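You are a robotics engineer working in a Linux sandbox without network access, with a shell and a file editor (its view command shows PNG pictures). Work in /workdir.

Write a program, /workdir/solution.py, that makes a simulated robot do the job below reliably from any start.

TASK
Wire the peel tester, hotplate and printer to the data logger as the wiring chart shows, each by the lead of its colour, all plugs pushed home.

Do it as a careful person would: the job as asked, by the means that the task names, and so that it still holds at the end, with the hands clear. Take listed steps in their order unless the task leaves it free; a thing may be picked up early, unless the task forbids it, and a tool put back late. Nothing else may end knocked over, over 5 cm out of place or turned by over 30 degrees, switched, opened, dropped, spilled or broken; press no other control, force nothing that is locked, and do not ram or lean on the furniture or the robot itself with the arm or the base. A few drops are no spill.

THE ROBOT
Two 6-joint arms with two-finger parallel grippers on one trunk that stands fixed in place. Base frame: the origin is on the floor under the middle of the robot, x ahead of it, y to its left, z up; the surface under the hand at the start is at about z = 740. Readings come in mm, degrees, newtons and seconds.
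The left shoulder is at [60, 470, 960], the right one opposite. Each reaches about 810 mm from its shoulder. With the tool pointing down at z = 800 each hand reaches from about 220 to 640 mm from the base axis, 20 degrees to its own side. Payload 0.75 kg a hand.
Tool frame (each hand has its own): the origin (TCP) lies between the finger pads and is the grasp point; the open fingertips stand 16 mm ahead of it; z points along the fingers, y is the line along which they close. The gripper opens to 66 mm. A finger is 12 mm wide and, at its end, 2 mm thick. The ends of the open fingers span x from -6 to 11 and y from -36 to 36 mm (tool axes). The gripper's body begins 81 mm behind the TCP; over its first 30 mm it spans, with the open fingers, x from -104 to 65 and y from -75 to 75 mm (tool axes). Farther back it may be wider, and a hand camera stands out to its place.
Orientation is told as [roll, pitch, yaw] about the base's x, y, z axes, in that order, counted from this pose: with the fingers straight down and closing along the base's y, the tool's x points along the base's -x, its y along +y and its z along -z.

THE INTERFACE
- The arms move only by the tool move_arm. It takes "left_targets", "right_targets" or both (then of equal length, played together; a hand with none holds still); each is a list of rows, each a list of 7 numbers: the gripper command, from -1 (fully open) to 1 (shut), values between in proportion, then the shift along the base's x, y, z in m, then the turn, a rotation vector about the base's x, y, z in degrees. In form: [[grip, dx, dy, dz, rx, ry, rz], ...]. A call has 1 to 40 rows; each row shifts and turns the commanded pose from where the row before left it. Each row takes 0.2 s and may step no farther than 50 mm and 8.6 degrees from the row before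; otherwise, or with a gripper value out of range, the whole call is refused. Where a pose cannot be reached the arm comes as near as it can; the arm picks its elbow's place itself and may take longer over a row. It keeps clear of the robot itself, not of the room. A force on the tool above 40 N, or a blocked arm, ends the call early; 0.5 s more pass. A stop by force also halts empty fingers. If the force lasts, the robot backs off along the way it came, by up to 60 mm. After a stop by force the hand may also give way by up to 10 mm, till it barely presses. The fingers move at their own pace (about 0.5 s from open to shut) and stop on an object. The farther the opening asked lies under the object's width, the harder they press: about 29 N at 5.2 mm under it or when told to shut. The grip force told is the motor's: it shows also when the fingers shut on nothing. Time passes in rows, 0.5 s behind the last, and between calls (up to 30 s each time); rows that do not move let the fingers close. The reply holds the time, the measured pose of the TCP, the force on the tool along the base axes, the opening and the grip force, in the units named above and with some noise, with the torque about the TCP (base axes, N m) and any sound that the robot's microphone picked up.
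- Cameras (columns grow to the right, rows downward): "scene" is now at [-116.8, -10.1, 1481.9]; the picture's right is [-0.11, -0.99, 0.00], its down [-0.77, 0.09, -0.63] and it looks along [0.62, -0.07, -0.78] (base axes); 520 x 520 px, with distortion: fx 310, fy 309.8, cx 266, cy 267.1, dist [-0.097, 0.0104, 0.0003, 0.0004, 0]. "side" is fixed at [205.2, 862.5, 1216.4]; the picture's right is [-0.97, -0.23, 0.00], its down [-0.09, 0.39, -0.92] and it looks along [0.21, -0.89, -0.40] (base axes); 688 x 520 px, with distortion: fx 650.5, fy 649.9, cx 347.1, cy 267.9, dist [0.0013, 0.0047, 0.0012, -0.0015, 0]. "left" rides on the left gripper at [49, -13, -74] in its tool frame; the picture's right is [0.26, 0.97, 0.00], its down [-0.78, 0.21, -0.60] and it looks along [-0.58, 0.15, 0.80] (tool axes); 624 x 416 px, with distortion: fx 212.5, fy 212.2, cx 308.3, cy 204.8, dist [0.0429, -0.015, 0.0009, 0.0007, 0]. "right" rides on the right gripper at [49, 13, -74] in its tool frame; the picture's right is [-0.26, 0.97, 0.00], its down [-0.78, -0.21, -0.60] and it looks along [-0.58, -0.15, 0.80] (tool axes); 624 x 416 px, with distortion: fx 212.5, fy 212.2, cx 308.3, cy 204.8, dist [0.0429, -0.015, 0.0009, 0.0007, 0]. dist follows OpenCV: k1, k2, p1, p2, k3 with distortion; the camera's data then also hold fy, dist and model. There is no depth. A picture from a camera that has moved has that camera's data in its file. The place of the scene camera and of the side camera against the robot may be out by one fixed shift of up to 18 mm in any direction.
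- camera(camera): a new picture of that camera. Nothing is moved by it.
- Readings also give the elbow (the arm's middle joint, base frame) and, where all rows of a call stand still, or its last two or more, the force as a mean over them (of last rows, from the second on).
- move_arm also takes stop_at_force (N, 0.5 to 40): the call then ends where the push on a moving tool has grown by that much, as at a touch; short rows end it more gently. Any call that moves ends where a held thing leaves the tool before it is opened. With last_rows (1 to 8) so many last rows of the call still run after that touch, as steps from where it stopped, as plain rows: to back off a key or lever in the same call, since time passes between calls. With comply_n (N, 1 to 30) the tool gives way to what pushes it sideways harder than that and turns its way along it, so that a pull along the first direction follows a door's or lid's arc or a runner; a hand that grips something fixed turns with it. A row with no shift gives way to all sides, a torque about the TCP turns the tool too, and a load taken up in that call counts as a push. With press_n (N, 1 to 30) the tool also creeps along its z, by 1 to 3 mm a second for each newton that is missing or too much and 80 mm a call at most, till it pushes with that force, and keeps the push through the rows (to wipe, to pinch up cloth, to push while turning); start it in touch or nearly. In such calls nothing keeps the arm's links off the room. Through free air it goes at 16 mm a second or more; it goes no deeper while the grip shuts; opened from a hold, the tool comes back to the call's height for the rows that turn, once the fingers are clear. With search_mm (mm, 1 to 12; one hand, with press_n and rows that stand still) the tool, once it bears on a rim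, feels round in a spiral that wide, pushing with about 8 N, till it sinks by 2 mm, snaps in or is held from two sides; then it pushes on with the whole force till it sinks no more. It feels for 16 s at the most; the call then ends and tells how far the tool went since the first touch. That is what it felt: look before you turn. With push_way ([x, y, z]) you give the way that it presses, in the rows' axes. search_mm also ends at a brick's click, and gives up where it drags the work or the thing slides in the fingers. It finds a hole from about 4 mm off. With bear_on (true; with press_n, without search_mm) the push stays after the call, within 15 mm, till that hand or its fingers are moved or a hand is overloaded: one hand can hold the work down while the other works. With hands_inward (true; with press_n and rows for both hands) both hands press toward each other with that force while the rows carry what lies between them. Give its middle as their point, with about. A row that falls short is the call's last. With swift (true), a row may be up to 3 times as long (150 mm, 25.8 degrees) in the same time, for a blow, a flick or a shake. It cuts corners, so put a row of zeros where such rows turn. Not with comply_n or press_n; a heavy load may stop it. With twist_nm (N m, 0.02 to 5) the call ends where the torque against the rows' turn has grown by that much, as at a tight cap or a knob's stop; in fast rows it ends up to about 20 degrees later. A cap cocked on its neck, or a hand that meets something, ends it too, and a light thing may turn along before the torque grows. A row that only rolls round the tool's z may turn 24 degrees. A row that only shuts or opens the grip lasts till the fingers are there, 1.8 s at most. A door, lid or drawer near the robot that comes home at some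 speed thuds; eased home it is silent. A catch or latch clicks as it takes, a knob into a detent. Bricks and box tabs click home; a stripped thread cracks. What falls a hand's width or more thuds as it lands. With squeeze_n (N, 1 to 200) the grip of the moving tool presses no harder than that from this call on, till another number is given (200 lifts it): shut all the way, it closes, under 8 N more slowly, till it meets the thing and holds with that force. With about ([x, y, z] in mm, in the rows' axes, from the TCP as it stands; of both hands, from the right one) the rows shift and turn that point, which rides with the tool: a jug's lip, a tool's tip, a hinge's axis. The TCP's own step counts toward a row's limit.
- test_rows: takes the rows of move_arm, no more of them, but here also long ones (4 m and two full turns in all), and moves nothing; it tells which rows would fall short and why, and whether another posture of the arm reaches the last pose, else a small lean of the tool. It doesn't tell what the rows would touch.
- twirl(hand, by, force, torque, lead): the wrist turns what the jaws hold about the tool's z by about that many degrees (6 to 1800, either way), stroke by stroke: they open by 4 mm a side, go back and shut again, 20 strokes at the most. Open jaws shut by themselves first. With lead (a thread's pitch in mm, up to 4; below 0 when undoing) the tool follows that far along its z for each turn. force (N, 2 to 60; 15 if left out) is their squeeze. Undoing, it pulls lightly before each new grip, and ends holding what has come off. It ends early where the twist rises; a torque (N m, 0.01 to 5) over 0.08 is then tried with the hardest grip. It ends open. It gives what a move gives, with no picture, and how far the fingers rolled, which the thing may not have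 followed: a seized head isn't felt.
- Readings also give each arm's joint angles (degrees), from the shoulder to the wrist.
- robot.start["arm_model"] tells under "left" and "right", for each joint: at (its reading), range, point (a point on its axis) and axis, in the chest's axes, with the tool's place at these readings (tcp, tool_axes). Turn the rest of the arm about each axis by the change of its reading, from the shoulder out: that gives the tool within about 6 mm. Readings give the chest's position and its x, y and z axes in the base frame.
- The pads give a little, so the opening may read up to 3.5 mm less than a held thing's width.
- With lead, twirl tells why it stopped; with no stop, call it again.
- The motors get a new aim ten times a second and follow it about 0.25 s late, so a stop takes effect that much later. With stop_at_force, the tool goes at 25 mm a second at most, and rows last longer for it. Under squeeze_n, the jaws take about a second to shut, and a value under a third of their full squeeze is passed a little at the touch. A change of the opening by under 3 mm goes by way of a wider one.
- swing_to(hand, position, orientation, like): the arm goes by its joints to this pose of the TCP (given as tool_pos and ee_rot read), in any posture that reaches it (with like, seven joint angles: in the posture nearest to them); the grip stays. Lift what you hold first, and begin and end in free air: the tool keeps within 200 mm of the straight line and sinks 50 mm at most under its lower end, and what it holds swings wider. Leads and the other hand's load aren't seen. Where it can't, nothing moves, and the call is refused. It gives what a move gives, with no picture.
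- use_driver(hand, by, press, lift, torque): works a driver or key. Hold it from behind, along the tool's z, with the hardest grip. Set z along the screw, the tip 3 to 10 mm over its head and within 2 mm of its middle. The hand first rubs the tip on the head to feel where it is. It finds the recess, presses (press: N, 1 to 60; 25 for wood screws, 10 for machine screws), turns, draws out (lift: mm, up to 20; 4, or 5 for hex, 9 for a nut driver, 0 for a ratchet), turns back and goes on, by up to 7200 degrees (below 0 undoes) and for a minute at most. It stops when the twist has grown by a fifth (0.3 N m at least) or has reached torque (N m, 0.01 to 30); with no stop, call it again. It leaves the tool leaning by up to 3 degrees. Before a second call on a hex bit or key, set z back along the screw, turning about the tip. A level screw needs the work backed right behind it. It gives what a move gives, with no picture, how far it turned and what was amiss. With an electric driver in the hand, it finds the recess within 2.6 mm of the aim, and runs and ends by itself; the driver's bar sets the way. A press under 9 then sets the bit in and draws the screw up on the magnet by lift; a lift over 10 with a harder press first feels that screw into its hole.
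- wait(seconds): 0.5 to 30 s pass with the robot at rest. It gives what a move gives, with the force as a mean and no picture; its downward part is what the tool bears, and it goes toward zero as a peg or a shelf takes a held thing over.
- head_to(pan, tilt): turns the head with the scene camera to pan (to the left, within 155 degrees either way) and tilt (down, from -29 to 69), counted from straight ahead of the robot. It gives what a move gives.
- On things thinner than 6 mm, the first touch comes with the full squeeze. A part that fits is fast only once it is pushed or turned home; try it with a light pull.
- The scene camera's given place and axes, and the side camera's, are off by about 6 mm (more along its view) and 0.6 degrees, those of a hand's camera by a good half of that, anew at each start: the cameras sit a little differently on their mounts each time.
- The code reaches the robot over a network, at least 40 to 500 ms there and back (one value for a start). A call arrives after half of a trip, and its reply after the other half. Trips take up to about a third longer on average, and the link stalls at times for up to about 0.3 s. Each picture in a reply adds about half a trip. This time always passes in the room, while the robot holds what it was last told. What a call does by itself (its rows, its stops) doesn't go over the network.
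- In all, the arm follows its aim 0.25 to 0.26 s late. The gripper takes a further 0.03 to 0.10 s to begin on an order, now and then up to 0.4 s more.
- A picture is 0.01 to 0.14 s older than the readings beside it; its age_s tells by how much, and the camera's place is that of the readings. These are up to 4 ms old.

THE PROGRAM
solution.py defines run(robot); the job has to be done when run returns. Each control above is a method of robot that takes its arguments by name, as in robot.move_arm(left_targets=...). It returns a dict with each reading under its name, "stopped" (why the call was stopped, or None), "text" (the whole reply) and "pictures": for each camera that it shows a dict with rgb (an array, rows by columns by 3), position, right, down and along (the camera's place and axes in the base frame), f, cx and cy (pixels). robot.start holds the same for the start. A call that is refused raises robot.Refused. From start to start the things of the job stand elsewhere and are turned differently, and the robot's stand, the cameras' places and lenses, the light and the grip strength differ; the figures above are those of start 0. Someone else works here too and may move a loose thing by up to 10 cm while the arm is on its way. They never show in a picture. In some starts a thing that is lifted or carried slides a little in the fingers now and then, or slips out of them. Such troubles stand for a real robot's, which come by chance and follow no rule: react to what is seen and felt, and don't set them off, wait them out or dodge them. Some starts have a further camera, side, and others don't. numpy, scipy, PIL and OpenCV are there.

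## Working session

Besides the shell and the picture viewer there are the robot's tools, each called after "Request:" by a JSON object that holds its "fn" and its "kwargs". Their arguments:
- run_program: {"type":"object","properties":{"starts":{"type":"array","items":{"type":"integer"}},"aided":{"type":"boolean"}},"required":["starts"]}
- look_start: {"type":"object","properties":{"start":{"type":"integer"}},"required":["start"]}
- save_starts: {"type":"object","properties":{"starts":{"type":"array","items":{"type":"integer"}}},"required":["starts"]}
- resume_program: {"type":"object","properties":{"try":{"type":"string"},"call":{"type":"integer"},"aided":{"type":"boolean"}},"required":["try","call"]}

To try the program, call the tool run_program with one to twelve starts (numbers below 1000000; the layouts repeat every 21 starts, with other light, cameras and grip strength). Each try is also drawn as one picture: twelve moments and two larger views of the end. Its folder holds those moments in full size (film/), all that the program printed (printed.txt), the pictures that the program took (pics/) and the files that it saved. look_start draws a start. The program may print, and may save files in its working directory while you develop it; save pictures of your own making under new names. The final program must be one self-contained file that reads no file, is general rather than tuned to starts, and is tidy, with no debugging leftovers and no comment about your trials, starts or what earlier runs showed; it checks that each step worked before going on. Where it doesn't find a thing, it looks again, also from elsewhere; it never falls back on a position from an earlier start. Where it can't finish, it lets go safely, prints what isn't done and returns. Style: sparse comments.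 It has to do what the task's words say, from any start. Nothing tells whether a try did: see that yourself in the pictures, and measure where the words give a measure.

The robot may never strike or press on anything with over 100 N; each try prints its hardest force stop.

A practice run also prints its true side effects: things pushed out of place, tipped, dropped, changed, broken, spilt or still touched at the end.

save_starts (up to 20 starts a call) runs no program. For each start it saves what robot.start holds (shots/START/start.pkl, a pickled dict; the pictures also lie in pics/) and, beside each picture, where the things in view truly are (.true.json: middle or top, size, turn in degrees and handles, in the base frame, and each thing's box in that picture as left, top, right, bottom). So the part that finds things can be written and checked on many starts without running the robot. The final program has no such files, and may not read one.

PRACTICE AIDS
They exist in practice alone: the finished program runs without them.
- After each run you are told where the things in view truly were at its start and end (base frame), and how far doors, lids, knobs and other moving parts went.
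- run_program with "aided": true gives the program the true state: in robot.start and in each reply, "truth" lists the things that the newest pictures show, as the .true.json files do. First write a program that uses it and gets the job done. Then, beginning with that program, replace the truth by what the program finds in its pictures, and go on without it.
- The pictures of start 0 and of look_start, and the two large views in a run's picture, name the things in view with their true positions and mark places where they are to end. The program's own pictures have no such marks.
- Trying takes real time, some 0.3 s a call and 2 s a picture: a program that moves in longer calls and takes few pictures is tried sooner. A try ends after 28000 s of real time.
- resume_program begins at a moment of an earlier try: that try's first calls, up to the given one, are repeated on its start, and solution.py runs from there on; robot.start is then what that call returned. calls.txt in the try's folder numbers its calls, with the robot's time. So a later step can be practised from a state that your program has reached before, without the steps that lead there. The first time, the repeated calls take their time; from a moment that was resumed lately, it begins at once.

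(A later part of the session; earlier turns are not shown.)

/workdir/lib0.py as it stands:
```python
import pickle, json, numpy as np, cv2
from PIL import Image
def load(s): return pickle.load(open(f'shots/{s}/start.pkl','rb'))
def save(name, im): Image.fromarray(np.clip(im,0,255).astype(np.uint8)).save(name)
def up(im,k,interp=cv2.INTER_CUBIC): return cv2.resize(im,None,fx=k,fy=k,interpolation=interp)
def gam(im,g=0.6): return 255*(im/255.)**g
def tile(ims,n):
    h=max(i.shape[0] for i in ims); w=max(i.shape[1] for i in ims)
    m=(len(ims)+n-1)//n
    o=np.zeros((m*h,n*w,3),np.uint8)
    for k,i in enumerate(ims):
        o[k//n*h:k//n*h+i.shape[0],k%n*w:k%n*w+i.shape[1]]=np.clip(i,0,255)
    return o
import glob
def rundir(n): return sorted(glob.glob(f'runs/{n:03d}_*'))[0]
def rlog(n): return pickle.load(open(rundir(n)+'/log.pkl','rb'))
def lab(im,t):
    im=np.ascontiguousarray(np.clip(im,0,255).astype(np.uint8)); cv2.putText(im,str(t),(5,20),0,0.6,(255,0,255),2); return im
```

```bash
cd /workdir; cat src/p6_job.py
```

```text
# ---------------------------------------------------------------- wiring

TILT = 15.
CARRY_HEIGHT = 75.


def grasp(tilt=TILT, lean=0., back=False):
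    """The tool's pose in the frame of the plug that it is to grasp."""
    turned = Pose(UP * 0.16 * abs(lean), turn([-lean, 0, 0]) @ turn([0, 0, 180 * back]))
    return turned @ tool_pose([-4 - 0.27 * (tilt - TILT), 0, 11.7 - 0.1 * (tilt - TILT)], 0, tilt)


def seat(socket, kind, gap=0., roll=0.):
    """A plug's frame on the socket's axis, that far from home."""
    return socket @ Pose([-SHAPES[kind][0][0] - gap, 0, 0], turn([roll, 0, 0]))


def width(kind):
    return 2 * SHAPES[kind][0][1]


def above_table(pose, opening, gap):
    """The pose, raised if need be to keep the hand that far over the table."""
    return pose.shifted(UP * max(0, TABLE + gap - (pose @ hand_points(round(opening)))[:, 2].min()))


class Lead:
    def __init__(self, colour, logger_socket, device_socket):
        self.colour, self.labels = colour, (logger_socket, device_socket)
        self.kind = SOCKETS[logger_socket][2]
        self.mishaps = []

    def failures(self, plug):
        """How often a grasp has failed at this place."""
        return sum(norm(plug.frame.p - p) < 12 for p in self.mishaps)


class Job(Rig):
    def __init__(self, robot):
        super().__init__(robot)
        self.plugged, self.fittings = {}, {}

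    def empty(self, lead):
        return [label for label in lead.labels if label not in self.plugged]

    def mark(self, label, fitting):
        """Notes how the socket's plug was put in, or with None that it has none."""
        self.plugged.pop(label, None)
        self.obstacles.pop(label, None)
        if fitting:
            self.plugged[label] = fitting
            self.obstacles[label] = (self.socket(label), [(-40, 0, -8, 8, -8, 8)])

    def take(self, arm):
        """Gets the other arm out of this one's way."""
        for other in self.arms.values():
            if other is not arm:
                self.park(other)

    def nearer(self, point):
        return sorted(self.arms.values(), key=lambda arm: norm(arm.chain.points[0] - point))

    # ---- looking

    def coloured(self, view, colour):
        """A copy of the view with this colour's signal, and with the plugs in the sockets left out."""
        view = copy.copy(view)
        view.signal, view.linear = tint(balanced(view, self.row), colour)
        view.free = view.free.copy()
        for label in self.plugged:
            kind = SOCKETS[label][2]
            view.hide(seat(self.socket(label), kind) @ np.concatenate(plug_parts(kind)), 1)
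        return view

    def lead_signals(self, view):
        """For each colour, how surely each pixel shows it."""
        rgb = balanced(view, self.row)
        return np.dstack([np.clip(3 * tint(rgb, c)[0] - (2 if c == 'black' else 0.9), 0, 1) for c in COLOURS])

    def overview(self):
        for arm in self.arms.values():
            self.park(arm)
        self.scene = View(self.robot.camera(camera='scene')['pictures']['scene'], np.inf)

    def hints(self, lead, count):
        return spot_plugs(self.coloured(self.scene, lead.colour), self.row, count)

    def peek(self, frame, across, tilts=(32, 20, 45)):
        """A near view of this place, from beside the heading across if it can be."""
        yaws = sorted(range(-75, 76, 25), key=lambda yaw: abs(yaw) / 300 + abs(np.cos(np.radians(yaw - across))))
        for arm, yaw, tilt in itertools.product(self.nearer(frame.p), yaws, tilts):
            pose = self.aim(arm, frame.p, 145, yaw, tilt)
            if arm.reach(pose, 66, 10) is not None:
                self.take(arm)
                arm.asked_opening = 66.
                self.travel(arm, pose, low=65, rest=2)
                return arm.look()

    def find_plugs(self, lead):
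        """A view with loose plugs of the lead. Looks where the head sees some, from two sides, then all over."""
        self.overview()
        hints = [frame for _, frame in self.hints(lead, 4)]
        looks = [(hint, heading(hint.R[:, 0]) + angle) for angle in (0, 65) for hint in hints]
        looks += [(lying(self.row @ Pose([x, y, 0]), lead.kind), 90)
                  for k, y in enumerate(range(-480, 481, 160)) for x in (-70, -160, -250)[::(-1) ** k]]
        best = (0.35, None, [])
        for count, (frame, across) in enumerate(looks, 1):
            view = self.peek(frame, across)
            if view is None:
                continue
            plugs = loose_plugs(self.coloured(view, lead.colour), self.row, lead.kind)
            note('plugs', frame.p.round(), [(p.frame.p.round(1), turn_of(p.frame.R).round(), round(p.share, 2)) for p in plugs])  #dbg
            for plug in plugs:
                plug.share -= 0.15 * lead.failures(plug) * (plug.share < 0.85)
            top = max((plug.share for plug in plugs), default=0)
            if top > best[0]:
                best = (top, view, [plug for plug in plugs if plug.share > min(0.7, top - 0.05)])
            if best[0] > (0.8 if count < 3 else 0.6):
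                break
        return best[1:]

    # ---- choosing a grasp

    def fitting(self, arm, label, tool):
        """Cost and roll at which the arm, holding a plug by this grasp, best gets it into the socket."""
        kind, options = SOCKETS[label][2], []
        for roll in (0,) if kind == 'net' else range(0, 36, 7):
            q = arm.reach(seat(self.socket(label), kind, -2, -arm.side * roll) @ tool, 24, 1)
            if q is not None and q[2] > 48:
                options.append((roll / 15 + max(0, 70 - q[2]) / 5, -arm.side * roll))
        return min(options, default=(np.inf, None))

    def usual_fitting(self, arm, label, tilt):
        if (arm.hand, label, tilt) not in self.fittings:
            cost, roll = self.fitting(arm, label, grasp(tilt))
            self.fittings[arm.hand, label, tilt] = (cost + abs(tilt - TILT) / 7, roll)
        return self.fittings[arm.hand, label, tilt]

    @staticmethod
    def can_grasp(arm, pose):
        return all(arm.reach(*way) is not None for way in (
            (pose, 16, 1.5), (above_table(pose, 26, 1), 26, 2.5), (pose.shifted(35 * UP), 30, 4)))

    def direct_way(self, frame, labels, leans=(0, 6, 12, 18, 24)):
        """The cheapest cost, arm, grasp and socket by which a plug lying there goes straight in."""
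        ways = [(self.usual_fitting(arm, label, tilt)[0] + lean / 6 + 3 * labels.index(label), arm, tilt, sign * lean, label)
                for arm in self.arms.values() for label in labels for tilt in (TILT, 7, 23, 30)
                for lean in leans for sign in ((1, -1) if lean else (1,))]
        for cost, arm, tilt, lean, label in sorted(ways, key=lambda way: way[0]):
            if cost < 12 and self.can_grasp(arm, frame @ grasp(tilt, lean)):
                return cost, arm, grasp(tilt, lean), label

    def any_way(self, frame, tilts=(TILT, 3, 27)):
        for lean, back, tilt in itertools.product((0, 8, -8, 16, -16, 25, -25, 33, -33), (0, 1), tilts):
            for arm in self.nearer(frame.p):
                if self.can_grasp(arm, frame @ grasp(tilt, lean, back)):
                    return 12 + abs(lean) / 4, arm, grasp(tilt, lean, back), None

    def choose(self, view, plugs, lead):
        """The plug to go for, with an arm, a grasp and a socket as far as there are any."""
        clutter, ways = self.lead_signals(view).max(2), []
        for plug in plugs:
            frame = self.settled(plug).frame
            cost, *way = self.direct_way(frame, self.empty(lead)) or self.any_way(frame) or (30, None, None, None)
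            cost += 4 * sum(self.finger_room(view, clutter, plug, side)[0] for side in (1, -1))
            ways.append((cost + 6 * lead.failures(plug) - (self.row.inv() @ frame.p)[0] / 8, plug, *way))
        return min(ways, key=lambda way: way[0])[1:]

    @staticmethod
    def settled(plug):
        """Takes the plug to lie flat on the table, as far as the views agree with that."""
        flat = lying(plug.frame, plug.kind)
        off, spread = np.abs(plug.frame.nudge_to(flat)), np.sqrt(np.diag(plug.cover))
        fits = off < np.maximum(2 * spread, [0, 0, 2, 10, 3, 0])
        return plug.drawn_to(flat, np.where(fits, [1e3, 1e3, 0.8 if fits[3:5].all() else 1e3, 1, 0.7, 1e3], 1e3))

    @staticmethod
    def finger_room(view, clutter, plug, side):
        """How cluttered the best place for a finger on that side is, and its gap from the plug."""
        view = copy.copy(view)
        view.free = view.free.copy()
        view.hide(plug.frame @ np.concatenate(plug_parts(plug.kind)[:2]), 2)
        costs = []
        for gap in (7, 5, 3.5, 2, 0.5):
            place = lattice(range(-9, 4, 3), side * (width(plug.kind) / 2 + gap + np.array([0, 1.5, 3])), (0,))
            uv = view.project(plug.frame @ place)
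            seen = view.at(uv, view.free) > 0.99
            costs.append((np.mean(np.where(seen, view.at(uv, clutter), 0.3)) + 0.015 * abs(gap - 7), gap))
        return min(costs)

    def crossing(self, views, frames, plug, colour):
        """For each frame, how much lead, in cubic mm, may run through the air where the fingers would come down."""
        column = lattice(range(-12, 5, 2), range(-14, 15, 2), range(8, 40, 2))
        points = np.array([lying(frame, 'jack') @ column for frame in frames])
        shown = np.ones(points.shape[:2] + (len(COLOURS),))
        for view in views:
            own = copy.copy(view)
            own.free = np.ones_like(view.free)
            for part in plug_parts(plug.kind):
                own.hide(plug.frame @ part, 3)
            for frame in frames[1:]:
                own.hide(frame @ lattice((-12, 8), (-4, 4), (-6, 0)), 3)
            signals, uv = self.lead_signals(view) * view.free[..., None], view.project(points)
            signals[..., list(COLOURS).index(colour)] *= own.free
            shown = np.minimum(shown, np.stack([view.at(uv, signal) for signal in cv2.split(signals)], -1))
        return 8 * np.sum(shown.max(2) > 0.5, 1)

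    # ---- handling

    def hover(self, arm, pose, colour):
        """Brings the half open hand over pose and looks."""
        self.take(arm)
        arm.asked_opening = 30.
        self.travel(arm, pose.shifted(35 * UP), low=CARRY_HEIGHT, rest=2)
        return self.coloured(arm.look(), colour)

    def come_down(self, arm, goal, narrow):
        """Lowers the fingers around what lies at goal. They narrow before the last millimetres if they lean."""
        clear = above_table(goal, arm.asked_opening, 0.5)
        arm.go(clear.shifted(11 * UP), step=12)
        for _ in range(2):
            miss = arm.line_up(clear, -UP, 11)
            if norm(miss) < 2:
                break
        note('down', miss, arm.asked_opening, (clear.p - goal.p)[2], arm.force)  #dbg
        if norm(miss) > 6:
            raise Trouble('something is in the way of the fingers')
        if norm(clear.p - goal.p) > 0.7:
            arm.open(narrow)
            arm.go(above_table(goal, narrow, 0.), margin=-5)

    def pick(self, arm, plug, tool, lead, first_view):
        """Grasps and lifts the plug, unless a lead lies across it."""
        view = self.hover(arm, self.settled(plug).frame @ tool, lead.colour)
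        seen = plug.loosened([1, 1, 1, 0.3, 0.3, 0.3]).fitted(view, start=match_plug(view, [plug.frame], plug.kind, 12))
        note('above', seen.frame.p, turn_of(lying(seen.frame, seen.kind).R.T @ seen.frame.R), seen.share, filling(view, plug))  #dbg
        if seen.share > 0.6:
            plug = seen
        elif plug.share < 0.75 or filling(view, plug) < 0.4:
            raise Trouble('no %s plug lies there now' % lead.colour)
        plug = self.settled(plug)
        crossing = self.crossing([first_view, view], [plug.frame], plug, lead.colour)[0]
        note('  crossing', crossing)  #dbg
        if crossing > 120:
            return False
        clutter = self.lead_signals(view).max(2)
        left, right = (self.finger_room(view, clutter, plug, side)[1] for side in (1, -1))
        arm.asked_opening = width(plug.kind) + left + right
        self.come_down(arm, plug.frame @ Pose([0, (left - right) / 2, 0]) @ tool,
                       width(plug.kind) + 3 + abs(left - right))
        self.close(arm, plug, lead.colour)
        arm.go(arm.pose.shifted(40 * UP), step=15, margin=-5, rest=0)
        self.check_hold(arm)
        return True

    def close(self, arm, plug, colour):
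        """Shuts the fingers on the plug, which they centre and square, and measures how it sits between them."""
        held = plug.seen_from(arm.pose)
        arm.open(0)
        ahead = held.frame.R[:, 0] * [1, 0, 1] / norm(held.frame.R[::2, 0])
        across = np.array([0, np.sign(held.frame.R[1, 1]), 0])
        centred = Pose(held.frame.p * [1, 0, 1], np.array([ahead, across, np.cross(ahead, across)]).T)
        cover = held.cover * np.outer(*[[1, 0, 1, 0, 1, 0]] * 2)
        arm.held = Plug(plug.kind, centred, cover).loosened([0.3, 1, 0.3, 1.5, 0.7, 0.7])
        self.check_hold(arm)
        seen = self.in_hand(arm, arm.look(), colour, arm.held, (4, 2, 2))
        note('hold', arm.opening, seen.frame.p, arm.held.frame.nudge_to(seen.frame), seen.share)  #dbg
        if seen.share > 0.4:
            arm.held = seen

    @staticmethod
    def check_hold(arm):
        if not -3.5 < arm.opening - width(arm.held.kind) < 2.5:
            arm.held = None
            raise Trouble('the fingers are %.1f mm apart, not on a plug' % arm.opening)

    def in_hand(self, arm, view, colour, guess, reaches):
        view = self.coloured(view, colour)
        if colour != 'black':
            view.free[:] = 1
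        view.pose = arm.mount
        return guess.fitted(view, reaches)

    def release(self, arm):
        arm.held = None
        arm.open(max(arm.opening + 10, 22))
        pose = arm.pose
        back = pose.shifted(-25 * pose.R[:, 2])
        arm.go(back, back.shifted(25 * UP), step=13, margin=-20, rest=0)

    def put_down(self, arm, frame, lead):
        """Lays the plug, which has that frame in the tool's axes, on a clear spot near its socket."""
        labels = self.empty(lead)[:1]
        wanted = self.row.inv() @ self.socket(labels[0]).p
        tied = [self.socket(label).p for label in lead.labels if label in self.plugged]
        now = heading((self.row.inv() @ arm.pose @ frame).R[:, 0])
        clutter = cv2.GaussianBlur(self.lead_signals(self.scene).max(2), (0, 0), 6)
        spots = []
        for x, y, yaw in itertools.product((-130, -165, -200), range(-400, 401, 40), range(-135, 136, 45)):
            spot = lying(self.row @ level([x, y, 0], yaw), lead.kind)
            if all(norm(spot.p - p) < 380 for p in tied) and all(norm(spot.p - p) > 30 for p in lead.mishaps):
                crowd = self.scene.at(self.scene.project(spot.p[None]), clutter)[0]
                spots.append((abs(y - wanted[1]) / 150 + abs(yaw) / 150 + abs(yaw - now) / 150 + 8 * crowd, spot))
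        goals = ((spot, above_table(spot @ frame.inv(), 22, 1.5).shifted(UP)) for _, spot in sorted(spots, key=lambda s: s[0]))
        goals = list(itertools.islice(((spot, goal) for spot, goal in goals if self.can_grasp(arm, goal)), 40))
        if not goals:
            raise Trouble('there is no room to put the plug down')
        spot, goal = next((pair for pair in goals if self.direct_way(pair[0], labels, (0,))), goals[0])
        note('put down', spot.p, heading(spot.R[:, 0]))  #dbg
        self.travel(arm, goal.shifted(50 * UP), step=25, low=CARRY_HEIGHT, rest=0)
        arm.go(goal, step=10, margin=-5)
        self.release(arm)

    def drag(self, plug, lead, view):
        """Draws out by its lead a plug that cannot be grasped where it lies, and lays it on a clear spot."""
        frames = trace_lead(self.coloured(view, lead.colour), plug)
        second = self.peek(frames[:5][-1], heading(view.pose.R[:, 2]), (5, 20))
        costs = self.crossing([view, second] if second else [view], frames, plug, lead.colour) / 50
        costs += np.abs(np.arange(len(frames)) - 2 * max(0, lead.failures(plug) - 2))
        note('drag', np.round(costs))  #dbg
        for k in np.argsort(costs):
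            frame, way = frames[k], self.any_way(frames[k], (3, TILT))
            if way:
                break
        else:
            raise Trouble('the %s lead is out of reach' % lead.colour)
        arm, tool = way[1:3]
        view = self.hover(arm, frame @ tool, lead.colour)
        sides = np.arange(-14, 15.)
        signal = view.at(view.project(frame @ lattice(range(-8, 1, 2), sides, (-2,))), view.signal)
        ridge = np.convolve(signal.reshape(-1, len(sides)).mean(0), np.ones(5) / 5, 'same') - np.abs(sides) / 50
        arm.asked_opening = 20.
        self.come_down(arm, frame @ Pose([0, sides[ridge.argmax()], 0]) @ tool, 10)
        arm.open(0)
        note('  pinch', k, sides[ridge.argmax()], arm.opening)  #dbg
        if arm.opening < 1.5:
            raise Trouble('the fingers missed the %s lead' % lead.colour)
        pose = arm.pose
        out = pose.shifted(5 * UP - 40 * frame.R[:, 0])
        if arm.plan([out], 10, 2) is None:
            out = pose.shifted(5 * UP - 30 * self.row.R[:, 0])
        arm.go(out, out.shifted(40 * UP), step=10, margin=-5, rest=0)
        self.put_down(arm, pose.inv() @ frame @ Pose([min(20 + 8 * k, 45), 0, 0]), lead)

    # ---- plugging in

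    def sight_socket(self, arm, label, colour):
        """Looks past the held plug. Notes a slip in the fingers, and gives the socket's frame as seen from here."""
        view = arm.look()
        self.check_hold(arm)
        before = arm.held
        after = self.in_hand(arm, view, colour, before.loosened([2.5, 0.2, 2, 0.3, 3, 0.2]), (14, 9, 5, 3, 2))
        ends = np.array(SHAPES[before.kind][0]) * [[1, 0, 1], [-1, 0, -1]]
        moved = np.diff([view.project(view.tool @ plug.frame @ ends)[:, 1] for plug in (before, after)], axis=0)[0]
        note('  slip?', moved, before.frame.nudge_to(after.frame)[::2], after.share)  #dbg
        if after.share > 0.5 and np.abs(moved).max() > 3:
            arm.held = after
        for part in plug_parts(arm.held.kind):
            view.hide(view.tool @ arm.held.frame @ part, 2)
        self.sight(view, (4, 2), (3, 3, 3, 1, 1, 1))
        name = SOCKETS[label][0]
        lever = self.frames[name].inv() @ self.socket(label)
        frame, _, count = track_panel(view, self.panels[name], self.frames[name], (4, 2), (1, 1, 1, 0.1, 0.1, 0.1))
        note('  socket', count, self.socket(label).nudge_to(frame @ lever)[:3])  #dbg
        return frame @ lever

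    def insert(self, arm, label, lead):
        kind, length = lead.kind, 2 * SHAPES[lead.kind][1][0]
        socket, way = self.socket(label), self.socket(label).R[:, 0]
        tip = Pose([SHAPES[kind][0][0] + length, 0, 0])
        roll = self.fitting(arm, label, arm.held.frame.inv())[1]
        if roll is None:
            raise Trouble('%s is out of reach' % label)

        def before(gap, up=0.):
            return seat(socket, kind, length + gap, roll).shifted(up * UP) @ arm.held.frame.inv()

        def tip_place():
            return (socket.inv() @ arm.pose @ arm.held.frame @ tip).p

        self.travel(arm, before(22, 28), step=25, low=CARRY_HEIGHT, rest=2)
        for radius in (4, 6, 8):
            socket = self.sight_socket(arm, label, lead.colour)
            checkpoint(self, 'insert ' + label)  #dbg
            arm.go(before(11, 14), before(11), step=10, margin=-2)
            for _ in range(2):
                if norm(arm.line_up(before(3), way)) < 2:
                    break
            start = tip_place()  #dbg
            snapped = arm.press(way, 17, search_mm=radius)
            if not snapped and tip_place()[0] > 3:
                snapped = arm.press(way, 26)
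            note('  push', arm.hand, label, snapped, start, tip_place(), roll, arm.q[2], arm.opening)  #dbg
            if snapped or tip_place()[0] > length - 2:
                self.release(arm)
                return self.mark(label, (arm, roll))
            self.check_hold(arm)
            arm.go(arm.pose.shifted(-(max(tip_place()[0], 0) + 14) * way), step=6, margin=-20)
            arm.go(before(22, 20), step=15, margin=-5, rest=2)
        raise Trouble('the %s plug did not go into %s' % (lead.colour, label))

    def recover(self, lead):
        """Frees the hands after a step that failed."""
        for arm in self.arms.values():
            try:
                if arm.held and self.empty(lead):
                    arm.go(arm.pose.shifted(-15 * self.row.R[:, 0]), step=8, margin=-20, rest=0)
                    self.put_down(arm, arm.held.frame, lead)
            except Trouble:
                pass
            try:
                if arm.asked_opening < 30 or arm.stopped:
                    self.release(arm)
            except Trouble:
                pass

    def wire(self, lead, attempts=9):
        for _ in range(attempts):
            if not self.empty(lead):
                return
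            checkpoint(self, '%s %s' % (lead.colour, self.empty(lead)))  #dbg
            plug = None
            try:
                view, plugs = self.find_plugs(lead)
                if not plugs:
                    return
                plug, arm, tool, label = self.choose(view, plugs, lead)
                note('way', arm and arm.hand, label, plug.frame.p, tool and turn_of(tool.R @ TOOL_DOWN).round())  #dbg
                if arm is None or lead.failures(plug) > 1 or not self.pick(arm, plug, tool, lead, view):
                    self.drag(plug, lead, view)
                elif label:
                    self.insert(arm, label, lead)
                else:
                    self.put_down(arm, arm.held.frame, lead)
            except Trouble as trouble:
                note('TROUBLE', str(trouble)[:110])  #dbg
                if plug:
                    lead.mishaps.append(plug.frame.p)
                self.recover(lead)

    def reseat(self, label):
        """Feels for a plug in the socket, presses it home and notes whether there is one."""
        socket, kind = self.socket(label), SOCKETS[label][2]
        used = self.plugged.get(label)
        self.mark(label, None)
        arm, tilt = min(itertools.product(used[:1] if used else self.arms.values(), (TILT, 23, 30)),
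                        key=lambda way: self.usual_fitting(way[0], label, way[1])[0])
        roll = self.usual_fitting(arm, label, tilt)[1]
        goal = seat(socket, kind, 1, roll) @ grasp(tilt).shifted(-UP)
        try:
            self.take(arm)
            arm.asked_opening = 26.
            self.travel(arm, goal.shifted(-40 * goal.R[:, 2]), low=CARRY_HEIGHT, rest=0)
            for _ in range(3):
                arm.asked_opening = 26.
                arm.go(goal, step=12, margin=-2)
                arm.open(0)
                if abs(arm.opening - width(kind)) > 3.5:
                    used = None
                    break
                start, used = arm.pose.p, (arm, roll)
                snapped = arm.press(socket.R[:, 0], 15)
                note('  reseat', label, arm.opening, goal.p - start, arm.pose.p - start)  #dbg
                if snapped or (arm.pose.p - start) @ socket.R[:, 0] < 2.5:
                    break
                self.release(arm)
            self.release(arm)
        finally:
            self.mark(label, used)

    def wire_all(self, leads):
        """Wires the leads, those nearest to the instruments first since wired ones arch over that strip."""
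        self.overview()
        leads = sorted(leads, key=lambda lead: -sum((self.row.inv() @ frame.p)[0] for _, frame in self.hints(lead, 2)))
        note('order', [(lead.colour, [(round(s, 2), f.p[:2].round()) for s, f in self.hints(lead, 3)]) for lead in leads])  #dbg
        for _ in range(4):
            for lead in leads:
                self.wire(lead)
            checkpoint(self, 'reseat')  #dbg
            for label in sorted(SOCKETS, key=lambda label: self.socket(label).p[1]):
                try:
                    self.reseat(label)
                except Trouble as trouble:
                    note('TROUBLE', label, str(trouble)[:110])  #dbg
                    self.recover(leads[0])
            note('missing', [label for label in SOCKETS if label not in self.plugged])  #dbg
            if not any(map(self.empty, leads)):
                break
```

```bash
cd /workdir; cat src/p4_plug.py; cat src/dev_rec.py; cat dev.py
```

```text
# ---------------------------------------------------------------- plugs

# A plug's frame: origin in the middle of its body, x toward its tip. Half sizes of the body and of the tip.
SHAPES = {'jack': ((13.4, 6, 6), (7, 1.75, 1.75)), 'barrel': ((13.8, 6.5, 6.5), (5, 2.75, 2.75)),
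          'net': ((13.3, 7.5, 6), (6.5, 6, 4))}
# Span of hues and usual saturation.
COLOURS = {'red': (-22, 10, 0.6), 'orange': (11, 34, 0.68), 'yellow': (35, 75, 0.62), 'green': (105, 175, 0.4),
           'blue': (-165, -115, 0.62), 'black': None}
CORNERS = np.array(list(itertools.product((1, -1), repeat=3)), float)


@functools.lru_cache
def plug_parts(kind):
    """Point clouds of the rounded body, the strain relief and the tip."""
    body, tip = SHAPES[kind]
    ball = np.array([p for p in itertools.product((0, 0.5, 1), repeat=3) if max(p) == 1])
    ball /= norm(ball, axis=1)[:, None]
    ring = np.array([turn([a, 0, 0])[:, 1] for a in range(0, 360, 20)])
    return ((CORNERS[:, None] * (np.array(body) + 2.6 * (ball - 1))).reshape(-1, 3),
            np.r_[4 * ring - [body[0], 0, 0], 3 * ring - [body[0] + 11, 0, 0]],
            CORNERS * tip + [body[0] + tip[0], 0, 0])


def table_grid(row, step, height=0.):
    """Points over the table in front of the row of instruments."""
    x, y = np.meshgrid(np.arange(-330, 20, step), np.arange(-620, 620, step), indexing='ij')
    return row @ np.stack([x, y, np.full(x.shape, TABLE + height - row.p[2])], -1)


def balanced(view, row):
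    """The picture in units of the table's grey."""
    uv = view.project(table_grid(row, 6)[7:-5])
    seen = view.at(uv)[view.at(uv, view.free) > 0.99]
    if len(seen) < 100:
        seen = view.rgb[view.free > 0]
    return view.rgb / (np.median(seen, axis=0) + 1).astype(np.float32)


def tint(rgb, colour):
    """How surely each pixel shows the colour, from 0 to about 1, and a measure of it that mixes linearly."""
    light = rgb.max(-1)
    r, g, b = np.moveaxis(rgb, -1, 0)
    x, y = r - (g + b) / 2, 0.866 * (g - b)
    saturation = np.hypot(x, y) / (0.85 * light + 0.2)
    if colour == 'black':
        return np.clip(-np.log(0.85 * light + 0.1) - 2 * np.maximum(saturation - 0.12, 0), 0, 2), -light
    hue, (low, high, usual) = np.degrees(np.arctan2(y, x)), COLOURS[colour]
    way = turn([0, 0, (low + high) / 2])[:, 0].tolist()
    return np.clip(np.minimum(hue - low, high - hue) / 5 + 0.5, 0, 1) * saturation / usual, way[0] * x + way[1] * y


@functools.lru_cache
def plug_kernel(yaw):
    """Weights on a 2 mm grid that answer to a plug's body, bare beside and ahead, with its lead behind."""
    grid = np.stack(np.meshgrid(*[2. * np.arange(-20, 21)] * 2, indexing='ij'), -1) @ turn([0, 0, yaw])[:2, :2]
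    kernel = np.zeros((41, 41))
    for weight, x, y, half_x, half_y in ((1, 0, 0, 11, 5.5), (-0.7, 0, 15, 13, 3), (-0.3, 21, 0, 3, 6),
                                         (0.3, -25, 0, 8, 2.5), (-0.3, -25, 12, 8, 3)):
        patch = np.clip((half_x - abs(grid[..., 0] - x)) / 2 + 0.5, 0, 1) * np.clip(
            (half_y - abs(abs(grid[..., 1]) - y)) / 2 + 0.5, 0, 1)
        kernel += weight * patch / patch.sum()
    return kernel.astype(np.float32)


def spot_plugs(view, row, count):
    """Scores and frames of what looks most like plugs on the table."""
    grid = table_grid(row, 2, 7)
    uv = view.project(grid)
    free = (view.at(uv, view.free) > 0.99) & (norm(grid - view.pose.p, axis=2) < view.range)
    image = np.minimum(view.at(uv, view.signal), 1.2)
    yaws = range(0, 360, 15)
    scores = np.array([cv2.filter2D(image, -1, plug_kernel(yaw)) for yaw in yaws])
    best = scores.max(0) * cv2.erode(free.astype(np.uint8), np.ones((7, 7), np.uint8))
    best[-14:] = 0
    found = []
    for _ in range(count):
        _, top, _, (j, i) = cv2.minMaxLoc(best)
        if top < 0.2:
            break
        yaw = yaws[scores[:, i, j].argmax()]
        cv2.ellipse(best, (j, i), (5, 17), -yaw, 0, 360, 0, -1)
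        found.append((top, level(grid[i, j], heading(row.R[:, 0]) + yaw)))
    return found


def outline(view, frame, kind):
    """Points of the plug that lie on its outline in this view, their pixels and the outward normals."""
    to_camera = view.pose.inv() @ frame
    parts = plug_parts(kind)
    flat = [view.pixels(to_camera @ part).astype(np.float32) for part in parts]
    rims = [cv2.convexHull(uv, returnPoints=False).ravel() for uv in flat]
    tip_in_front = to_camera.inv().p[0] > SHAPES[kind][0][0]
    spacing = cv2.arcLength(flat[0][rims[0]], True) / 90 + 1e-3
    found = []
    for k, others in ((0, (1, 2) if tip_in_front else (1,)), (1, (0,))):
        loop = np.r_[rims[k], rims[k][0]]
        run = np.r_[0, np.cumsum(norm(np.diff(flat[k][loop], axis=0), axis=1))]
        spots = np.linspace(0, run[-1], int(np.clip(run[-1] / spacing, 8, 90)), endpoint=False)
        points = np.array([np.interp(spots, run, axis) for axis in parts[k][loop].T]).T
        uv = view.pixels(to_camera @ points)
        along = np.roll(uv, -1, 0) - np.roll(uv, 1, 0)
        normals = along[:, ::-1] * [1, -1] / (norm(along, axis=1)[:, None] + 1e-9)
        keep = np.ones(len(uv), bool) if k == 0 else points[:, 0] > parts[1][:, 0].min() + 1
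        for other in others:
            keep &= [cv2.pointPolygonTest(flat[other][rims[other]], tuple(p), True) < -1.5 for p in uv]
        found.append((points[keep], uv[keep], normals[keep]))
    return [np.concatenate(x) for x in zip(*found)]


def lead_side(view, frame, shifts=0.):
    """How much more of the colour shows behind the plug than ahead of it."""
    line = np.outer(np.arange(21, 30, 2), [1, 0, 0])
    behind, ahead = (view.at(view.project(frame @ (k * line)) + shifts, view.signal) for k in (-1, 1))
    return (np.minimum(behind, 0.8) - np.minimum(ahead, 0.8)).mean(-1)


def match_plug(view, frames, kind, reach):
    """Slides each frame's outline over the picture. Gives the frame, moved in its plane, that fits best."""
    best = (-np.inf, frames[0])
    shifts = np.stack(np.meshgrid(*[np.arange(-reach, reach + 1, 1.5)] * 2), -1).reshape(-1, 1, 2)
    for frame in frames:
        _, uv, normals = outline(view, frame, kind)
        if len(uv) < 20:
            continue
        uv, normals = uv[::2] + shifts, normals[::2]
        fall = view.at(uv - 1.8 * normals, view.signal) - view.at(uv + 1.8 * normals, view.signal)
        score = (np.clip(fall, -0.3, 0.6) * (view.at(uv, view.free) > 0.99)).mean(1)
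        score += 0.15 * lead_side(view, frame, shifts)
        if score.max() > best[0]:
            slopes = (view.slopes(view.pose.inv() @ frame.p) @ view.pose.R.T @ frame.R)[:, :2]
            best = (score.max(), frame @ Pose([*np.linalg.lstsq(slopes, shifts[score.argmax(), 0], rcond=0.1)[0], 0]))
    return best[1]


def edges(view, frame, kind, reach):
    """Looks for the plug's edge across its outline. Gives points, normals, edge pixels and the share found."""
    points, uv, normals = outline(view, frame, kind)
    if len(points) < 20:
        return points[:0], normals[:0], uv[:0], 0.
    steps = np.arange(-reach - 2.5, reach + 2.6, 0.5)
    profile = view.at(uv[:, None] + steps[:, None] * normals[:, None], view.signal)
    fall = (profile[:, :-2] - profile[:, 2:])[:, 3:-3]
    contrast = profile[:, :-8] - profile[:, 8:]
    offsets = steps[4:-4]
    merit = fall * np.clip(contrast / (profile[:, :-8] + 0.05) / 0.6, 0, 1) * (1 - 0.5 * (offsets / reach) ** 2)
    peaks = fall[:, 1:-1] >= np.maximum(fall[:, :-2], fall[:, 2:])
    rows, best = np.arange(len(uv)), 1 + (merit[:, 1:-1] * peaks).argmax(1)
    before, peak, after = (fall[rows, best + k] for k in (-1, 0, 1))
    offset = offsets[best] + 0.25 * np.clip((after - before) / np.maximum(2 * peak - before - after, 1e-3), -1, 1)
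    good = (contrast[rows, best] > 0.18) & peaks[rows, best - 1]
    for _ in range(2):
        mix = view.at(uv[:, None] + (offset[:, None] + np.linspace(-2, 2, 9))[..., None] * normals[:, None], view.linear)
        inside, outside = mix[:, 0], mix[:, -1]
        offset += np.clip(4.5 * (mix.mean(1) - (inside + outside) / 2) / np.maximum(inside - outside, 0.03), -0.7, 0.7)
    pixels = uv + offset[:, None] * normals
    good &= view.at(pixels, view.free) > 0.99
    return points[good], normals[good], pixels[good], np.mean(good & (np.abs(offset) < 1.2))


class Plug:
    """Where a plug is thought to be: its frame, the covariance of a nudge of it, and how much outline fitted."""

    def __init__(self, kind, frame, cover, share=0.):
        self.kind, self.frame, self.share = kind, frame, share
        self.cover = np.diag(np.square(cover, dtype=float)) if np.ndim(cover) == 1 else cover

    def loosened(self, spread):
        return Plug(self.kind, self.frame, self.cover + np.diag(np.square(spread)), self.share)

    def seen_from(self, pose):
        return Plug(self.kind, pose.inv() @ self.frame, self.cover, self.share)

    def drawn_to(self, frame, spread):
        """Takes in that the plug lies at frame, within spread."""
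        gain = self.cover @ np.linalg.inv(self.cover + np.diag(np.square(spread)))
        return Plug(self.kind, self.frame.nudged(gain @ self.frame.nudge_to(frame)), self.cover - gain @ self.cover,
                    self.share)

    def fitted(self, view, reaches=(5, 3, 2), start=None):
        """Takes in the outline in this view, which may be blurred outward all round."""
        frame, prior = start or self.frame, np.eye(7) / 0.6 ** 2
        prior[:6, :6] = np.linalg.inv(self.cover)
        for reach in reaches:
            points, normals, pixels, _ = edges(view, frame, self.kind, reach)
            if len(points) < 12:
                return Plug(self.kind, self.frame, self.cover)
            blur = 0.
            for scale in (reach, reach / 2, reach / 3):
                to_camera = view.pose.inv() @ frame
                c = to_camera @ points
                miss = ((pixels - view.pixels(c)) * normals).sum(1) - blur
                J = np.c_[(normals[:, None] @ view.slopes(c) @ to_camera.R @ motion_slopes(points))[:, 0], np.ones(len(c))]
                JW = J.T / (1 + (miss / scale) ** 2 / 2) ** 2
                step = np.linalg.solve(JW @ J + prior, JW @ miss + prior @ np.r_[frame.nudge_to(self.frame), -blur])
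                frame, blur = frame.nudged(step[:6]), blur + step[6]
        return Plug(self.kind, frame, np.linalg.inv(JW @ J + prior)[:6, :6], edges(view, frame, self.kind, 2)[3])


def lying(frame, kind):
    return level([*frame.p[:2], TABLE + SHAPES[kind][0][2]], heading(frame.R[:, 0]))


def loose_plugs(view, row, kind):
    """What may be plugs on the table in a near view, best first."""
    plugs = []
    for _, guess in spot_plugs(view, row, 5):
        guess = lying(guess, kind)
        guesses = [guess.nudged([0, 0, 0, 0, 0, a + b]) for a in (0, 180) for b in (-24, -12, 0, 12, 24)]
        guess = match_plug(view, guesses, kind, 15)
        plug = Plug(kind, guess, [10, 10, 2.5, 8, 6, 15]).fitted(view)
        if lead_side(view, plug.frame) > 0.15 and filling(view, plug) > 0.5:
            plugs.append(plug)
    plugs.sort(key=lambda plug: -plug.share)
    return [plug for i, plug in enumerate(plugs) if all(norm(plug.frame.p - other.frame.p) > 11 for other in plugs[:i])]


def lattice(*axes):
    return np.stack(np.meshgrid(*axes, indexing='ij'), -1).reshape(-1, 3).astype(float)


def filling(view, plug):
    """The share of the plug's body that shows its colour."""
    uv = view.project(plug.frame @ lattice(range(-11, 12, 2), (-3.5, 0, 3.5), (-3, 0, 3)))
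    return np.mean(view.at(uv, view.signal) > 0.4)


def trace_lead(view, plug):
    """Level frames along the lead behind the plug, each pointing toward the plug."""
    frame = lying(plug.frame @ Pose([-20, 0, 0]), 'jack')
    ahead, frames = lattice(range(-20, -3, 2), (0, -6, 6), (-3,)), [frame]
    for _ in range(18):
        options = [frame.nudged([0, 0, 0, 0, 0, a]) for a in range(-20, 21, 4)]
        uv = view.project(np.array([option @ ahead for option in options]))
        signal = (np.minimum(view.at(uv, view.signal), 1) * view.at(uv, view.free)).reshape(len(options), -1, 3)
        scores = signal.mean(1) @ [1, -0.5, -0.5]
        if scores.max() < 0.15:
            break
        frame = options[scores.argmax()] @ Pose([-8, 0, 0])
        frames.append(frame)
    return frames

# ---- development harness
import pickle, sys, types, time, io, traceback
np.set_printoptions(precision=2, suppress=True, linewidth=220)
_log = []
_rec = None
def note(*a):
    _log.append('[%s] ' % (_rec.n if _rec else '') + ' '.join(('%.2f' % x if isinstance(x, float) else str(x)) for x in a).replace('  ', ' '))
    if _rec is None: print(_log[-1])
def _register():
    m = types.ModuleType('sol'); sys.modules['sol'] = m
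    for k, v in list(globals().items()):
        if isinstance(v, type) and v.__module__ in (globals().get('__name__'), 'builtins', 'sol') and k[0].isupper():
            try: v.__module__ = 'sol'; setattr(m, k, v)
            except TypeError: pass
class _P(pickle.Pickler):
    def persistent_id(s, o):
        if isinstance(o, Recorder): return 'robot'
        if isinstance(o, Panel): return 'panel:' + o.name
def _loads(path, robot):
    _register()
    class U(pickle.Unpickler):
        def persistent_load(s, i): return robot if i == 'robot' else Panel(i[6:])
    return U(open(path, 'rb')).load()
def checkpoint(state, tag=''):
    if _rec is None: return
    _register(); note('checkpoint', tag)
    with open('ck_%d.pkl' % _rec.n, 'wb') as f: _P(f).dump(state)
    _rec.dump()
class Recorder:
    def __init__(s, robot, n=0):
        global _rec
        _rec = s
        s._r = robot; s.calls = {}; s.start = robot.start; s.Refused = robot.Refused; s.n = n; s.truth = robot.start.get('truth'); s.t0 = time.time()
    def __getattr__(s, name):
        if name.startswith('_'): raise AttributeError(name)
        def call(**kw):
            s.n += 1; t = time.time()
            r = getattr(s._r, name)(**kw)
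            e = {k: v for k, v in r.items() if k != 'pictures'}
            e['pictures'] = {c: {k: v for k, v in p.items() if k != 'rgb'} for c, p in (r.get('pictures') or {}).items()}
            if r.get('truth') is not None: s.truth = r['truth']
            s.calls[s.n] = (name, kw, e, time.time() - t)
            return r
        return call
    def dump(s):
        pickle.dump(s.calls, open('calls.pkl', 'wb')); open('log.txt', 'w').write('\n'.join(_log) + '\n')
def harness(robot, main, resume=None):
    r = Recorder(robot, resume[1] if resume else 0)
    try:
        if resume: main(r, _loads('/workdir/runs/%s/ck_%d.pkl' % resume, r))
        else: main(r)
    except Exception:
        note(traceback.format_exc()); print(traceback.format_exc()[-700:])
    finally:
        note('wall', time.time() - r.t0, 'in calls', sum(c[3] for c in r.calls.values())); r.dump()
import glob,os
os.environ['OMP_NUM_THREADS']='1'; os.environ['OPENBLAS_NUM_THREADS']='1'
from lib0 import *
for _f in sorted(glob.glob('src/p*.py'))+['src/dev_rec.py']: exec(compile(open(_f).read(),_f,'exec'))
class Run:
    def __init__(s,name):
        s.dir=sorted(glob.glob(f'runs/{name}*'))[0]; s.calls=pickle.load(open(s.dir+'/calls.pkl','rb'))
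        s.cks=sorted(int(f.split('_')[-1][:-4]) for f in glob.glob(s.dir+'/ck_*.pkl')); s.first=min(s.calls)
    def pic(s,n):
        (c,p),=s.calls[n][2]['pictures'].items()
        fs=sorted((f for f in glob.glob(s.dir+'/pics/*.png') if '/000_' not in f),key=lambda f:int(os.path.basename(f).split('_')[0])); ps=s.pics(); f=fs[ps.index(n)+len(fs)-len(ps)]; assert c in f
        return dict(p,rgb=np.array(Image.open(f))[...,:3])
    def pics(s,cam=None): return [n for n,c in s.calls.items() if c[0]=='camera' and (cam is None or c[1]['camera'] in cam)]
    def ck(s,n=None): return _loads(f'{s.dir}/ck_{s.cks[-1] if n is None else n}.pkl',s)
    def camera(s,camera): return {'pictures':{camera:s.pic(s.at)}}
    def view(s,n,rig):
        h=s.calls[n][1]['camera']
        if h not in HANDS: return View(s.pic(n))
        a=rig.arms[h]; m=[k for k in s.calls if k<n and h+'_tool_pos' in s.calls[k][2]]
        if m: a.read(s.calls[max(m)][2])
        s.at=n; a.robot=s; return a.look()
def moves(run,a,b):
    r=Run(run)
    for k in range(a,b+1):
        c=r.calls[k]
        if c[0]!='move_arm': print(k,c[0],c[1]); continue
        h=[h for h in HANDS if h+'_targets' in c[1]][0]; rows=np.array(c[1][h+'_targets']); e=c[2]
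        print(k,h[0],len(rows),'g%.2f'%rows[0,0],(rows.sum(0)[1:4]*1000).round(),'->',np.round(e[h+'_tool_pos']),np.round(e[h+'_ee_rot']),'F',np.round(e[h+'_contact_force']),'q',np.round(e[h+'_joint angles'])[[0,1,3,4,5,6]],e[h+'_opening'],e.get('heard') or '',str(e['stopped'] or '')[10:90])
def show(run,ns,cols=3,size=(480,320)):
    r=Run(run); ims=[]
    for n in ns:
        im=r.pic(n)['rgb']
        if r.calls[n][1]['camera']=='scene':
            v=View(r.pic(n)); c=np.rint(v.project(np.array([420.,0,750]))).astype(int); im=im[max(0,c[1]-110):c[1]+110,max(0,c[0]-165):c[0]+165]
        ims.append(lab(cv2.resize(im,size,interpolation=cv2.INTER_CUBIC if im.shape[1]<size[0] else cv2.INTER_AREA),n))
    save('v/a.png',tile(ims,cols))
def span(run,a,b,**k): show(run,[n for n in Run(run).pics() if a<=n<=b],**k)
```

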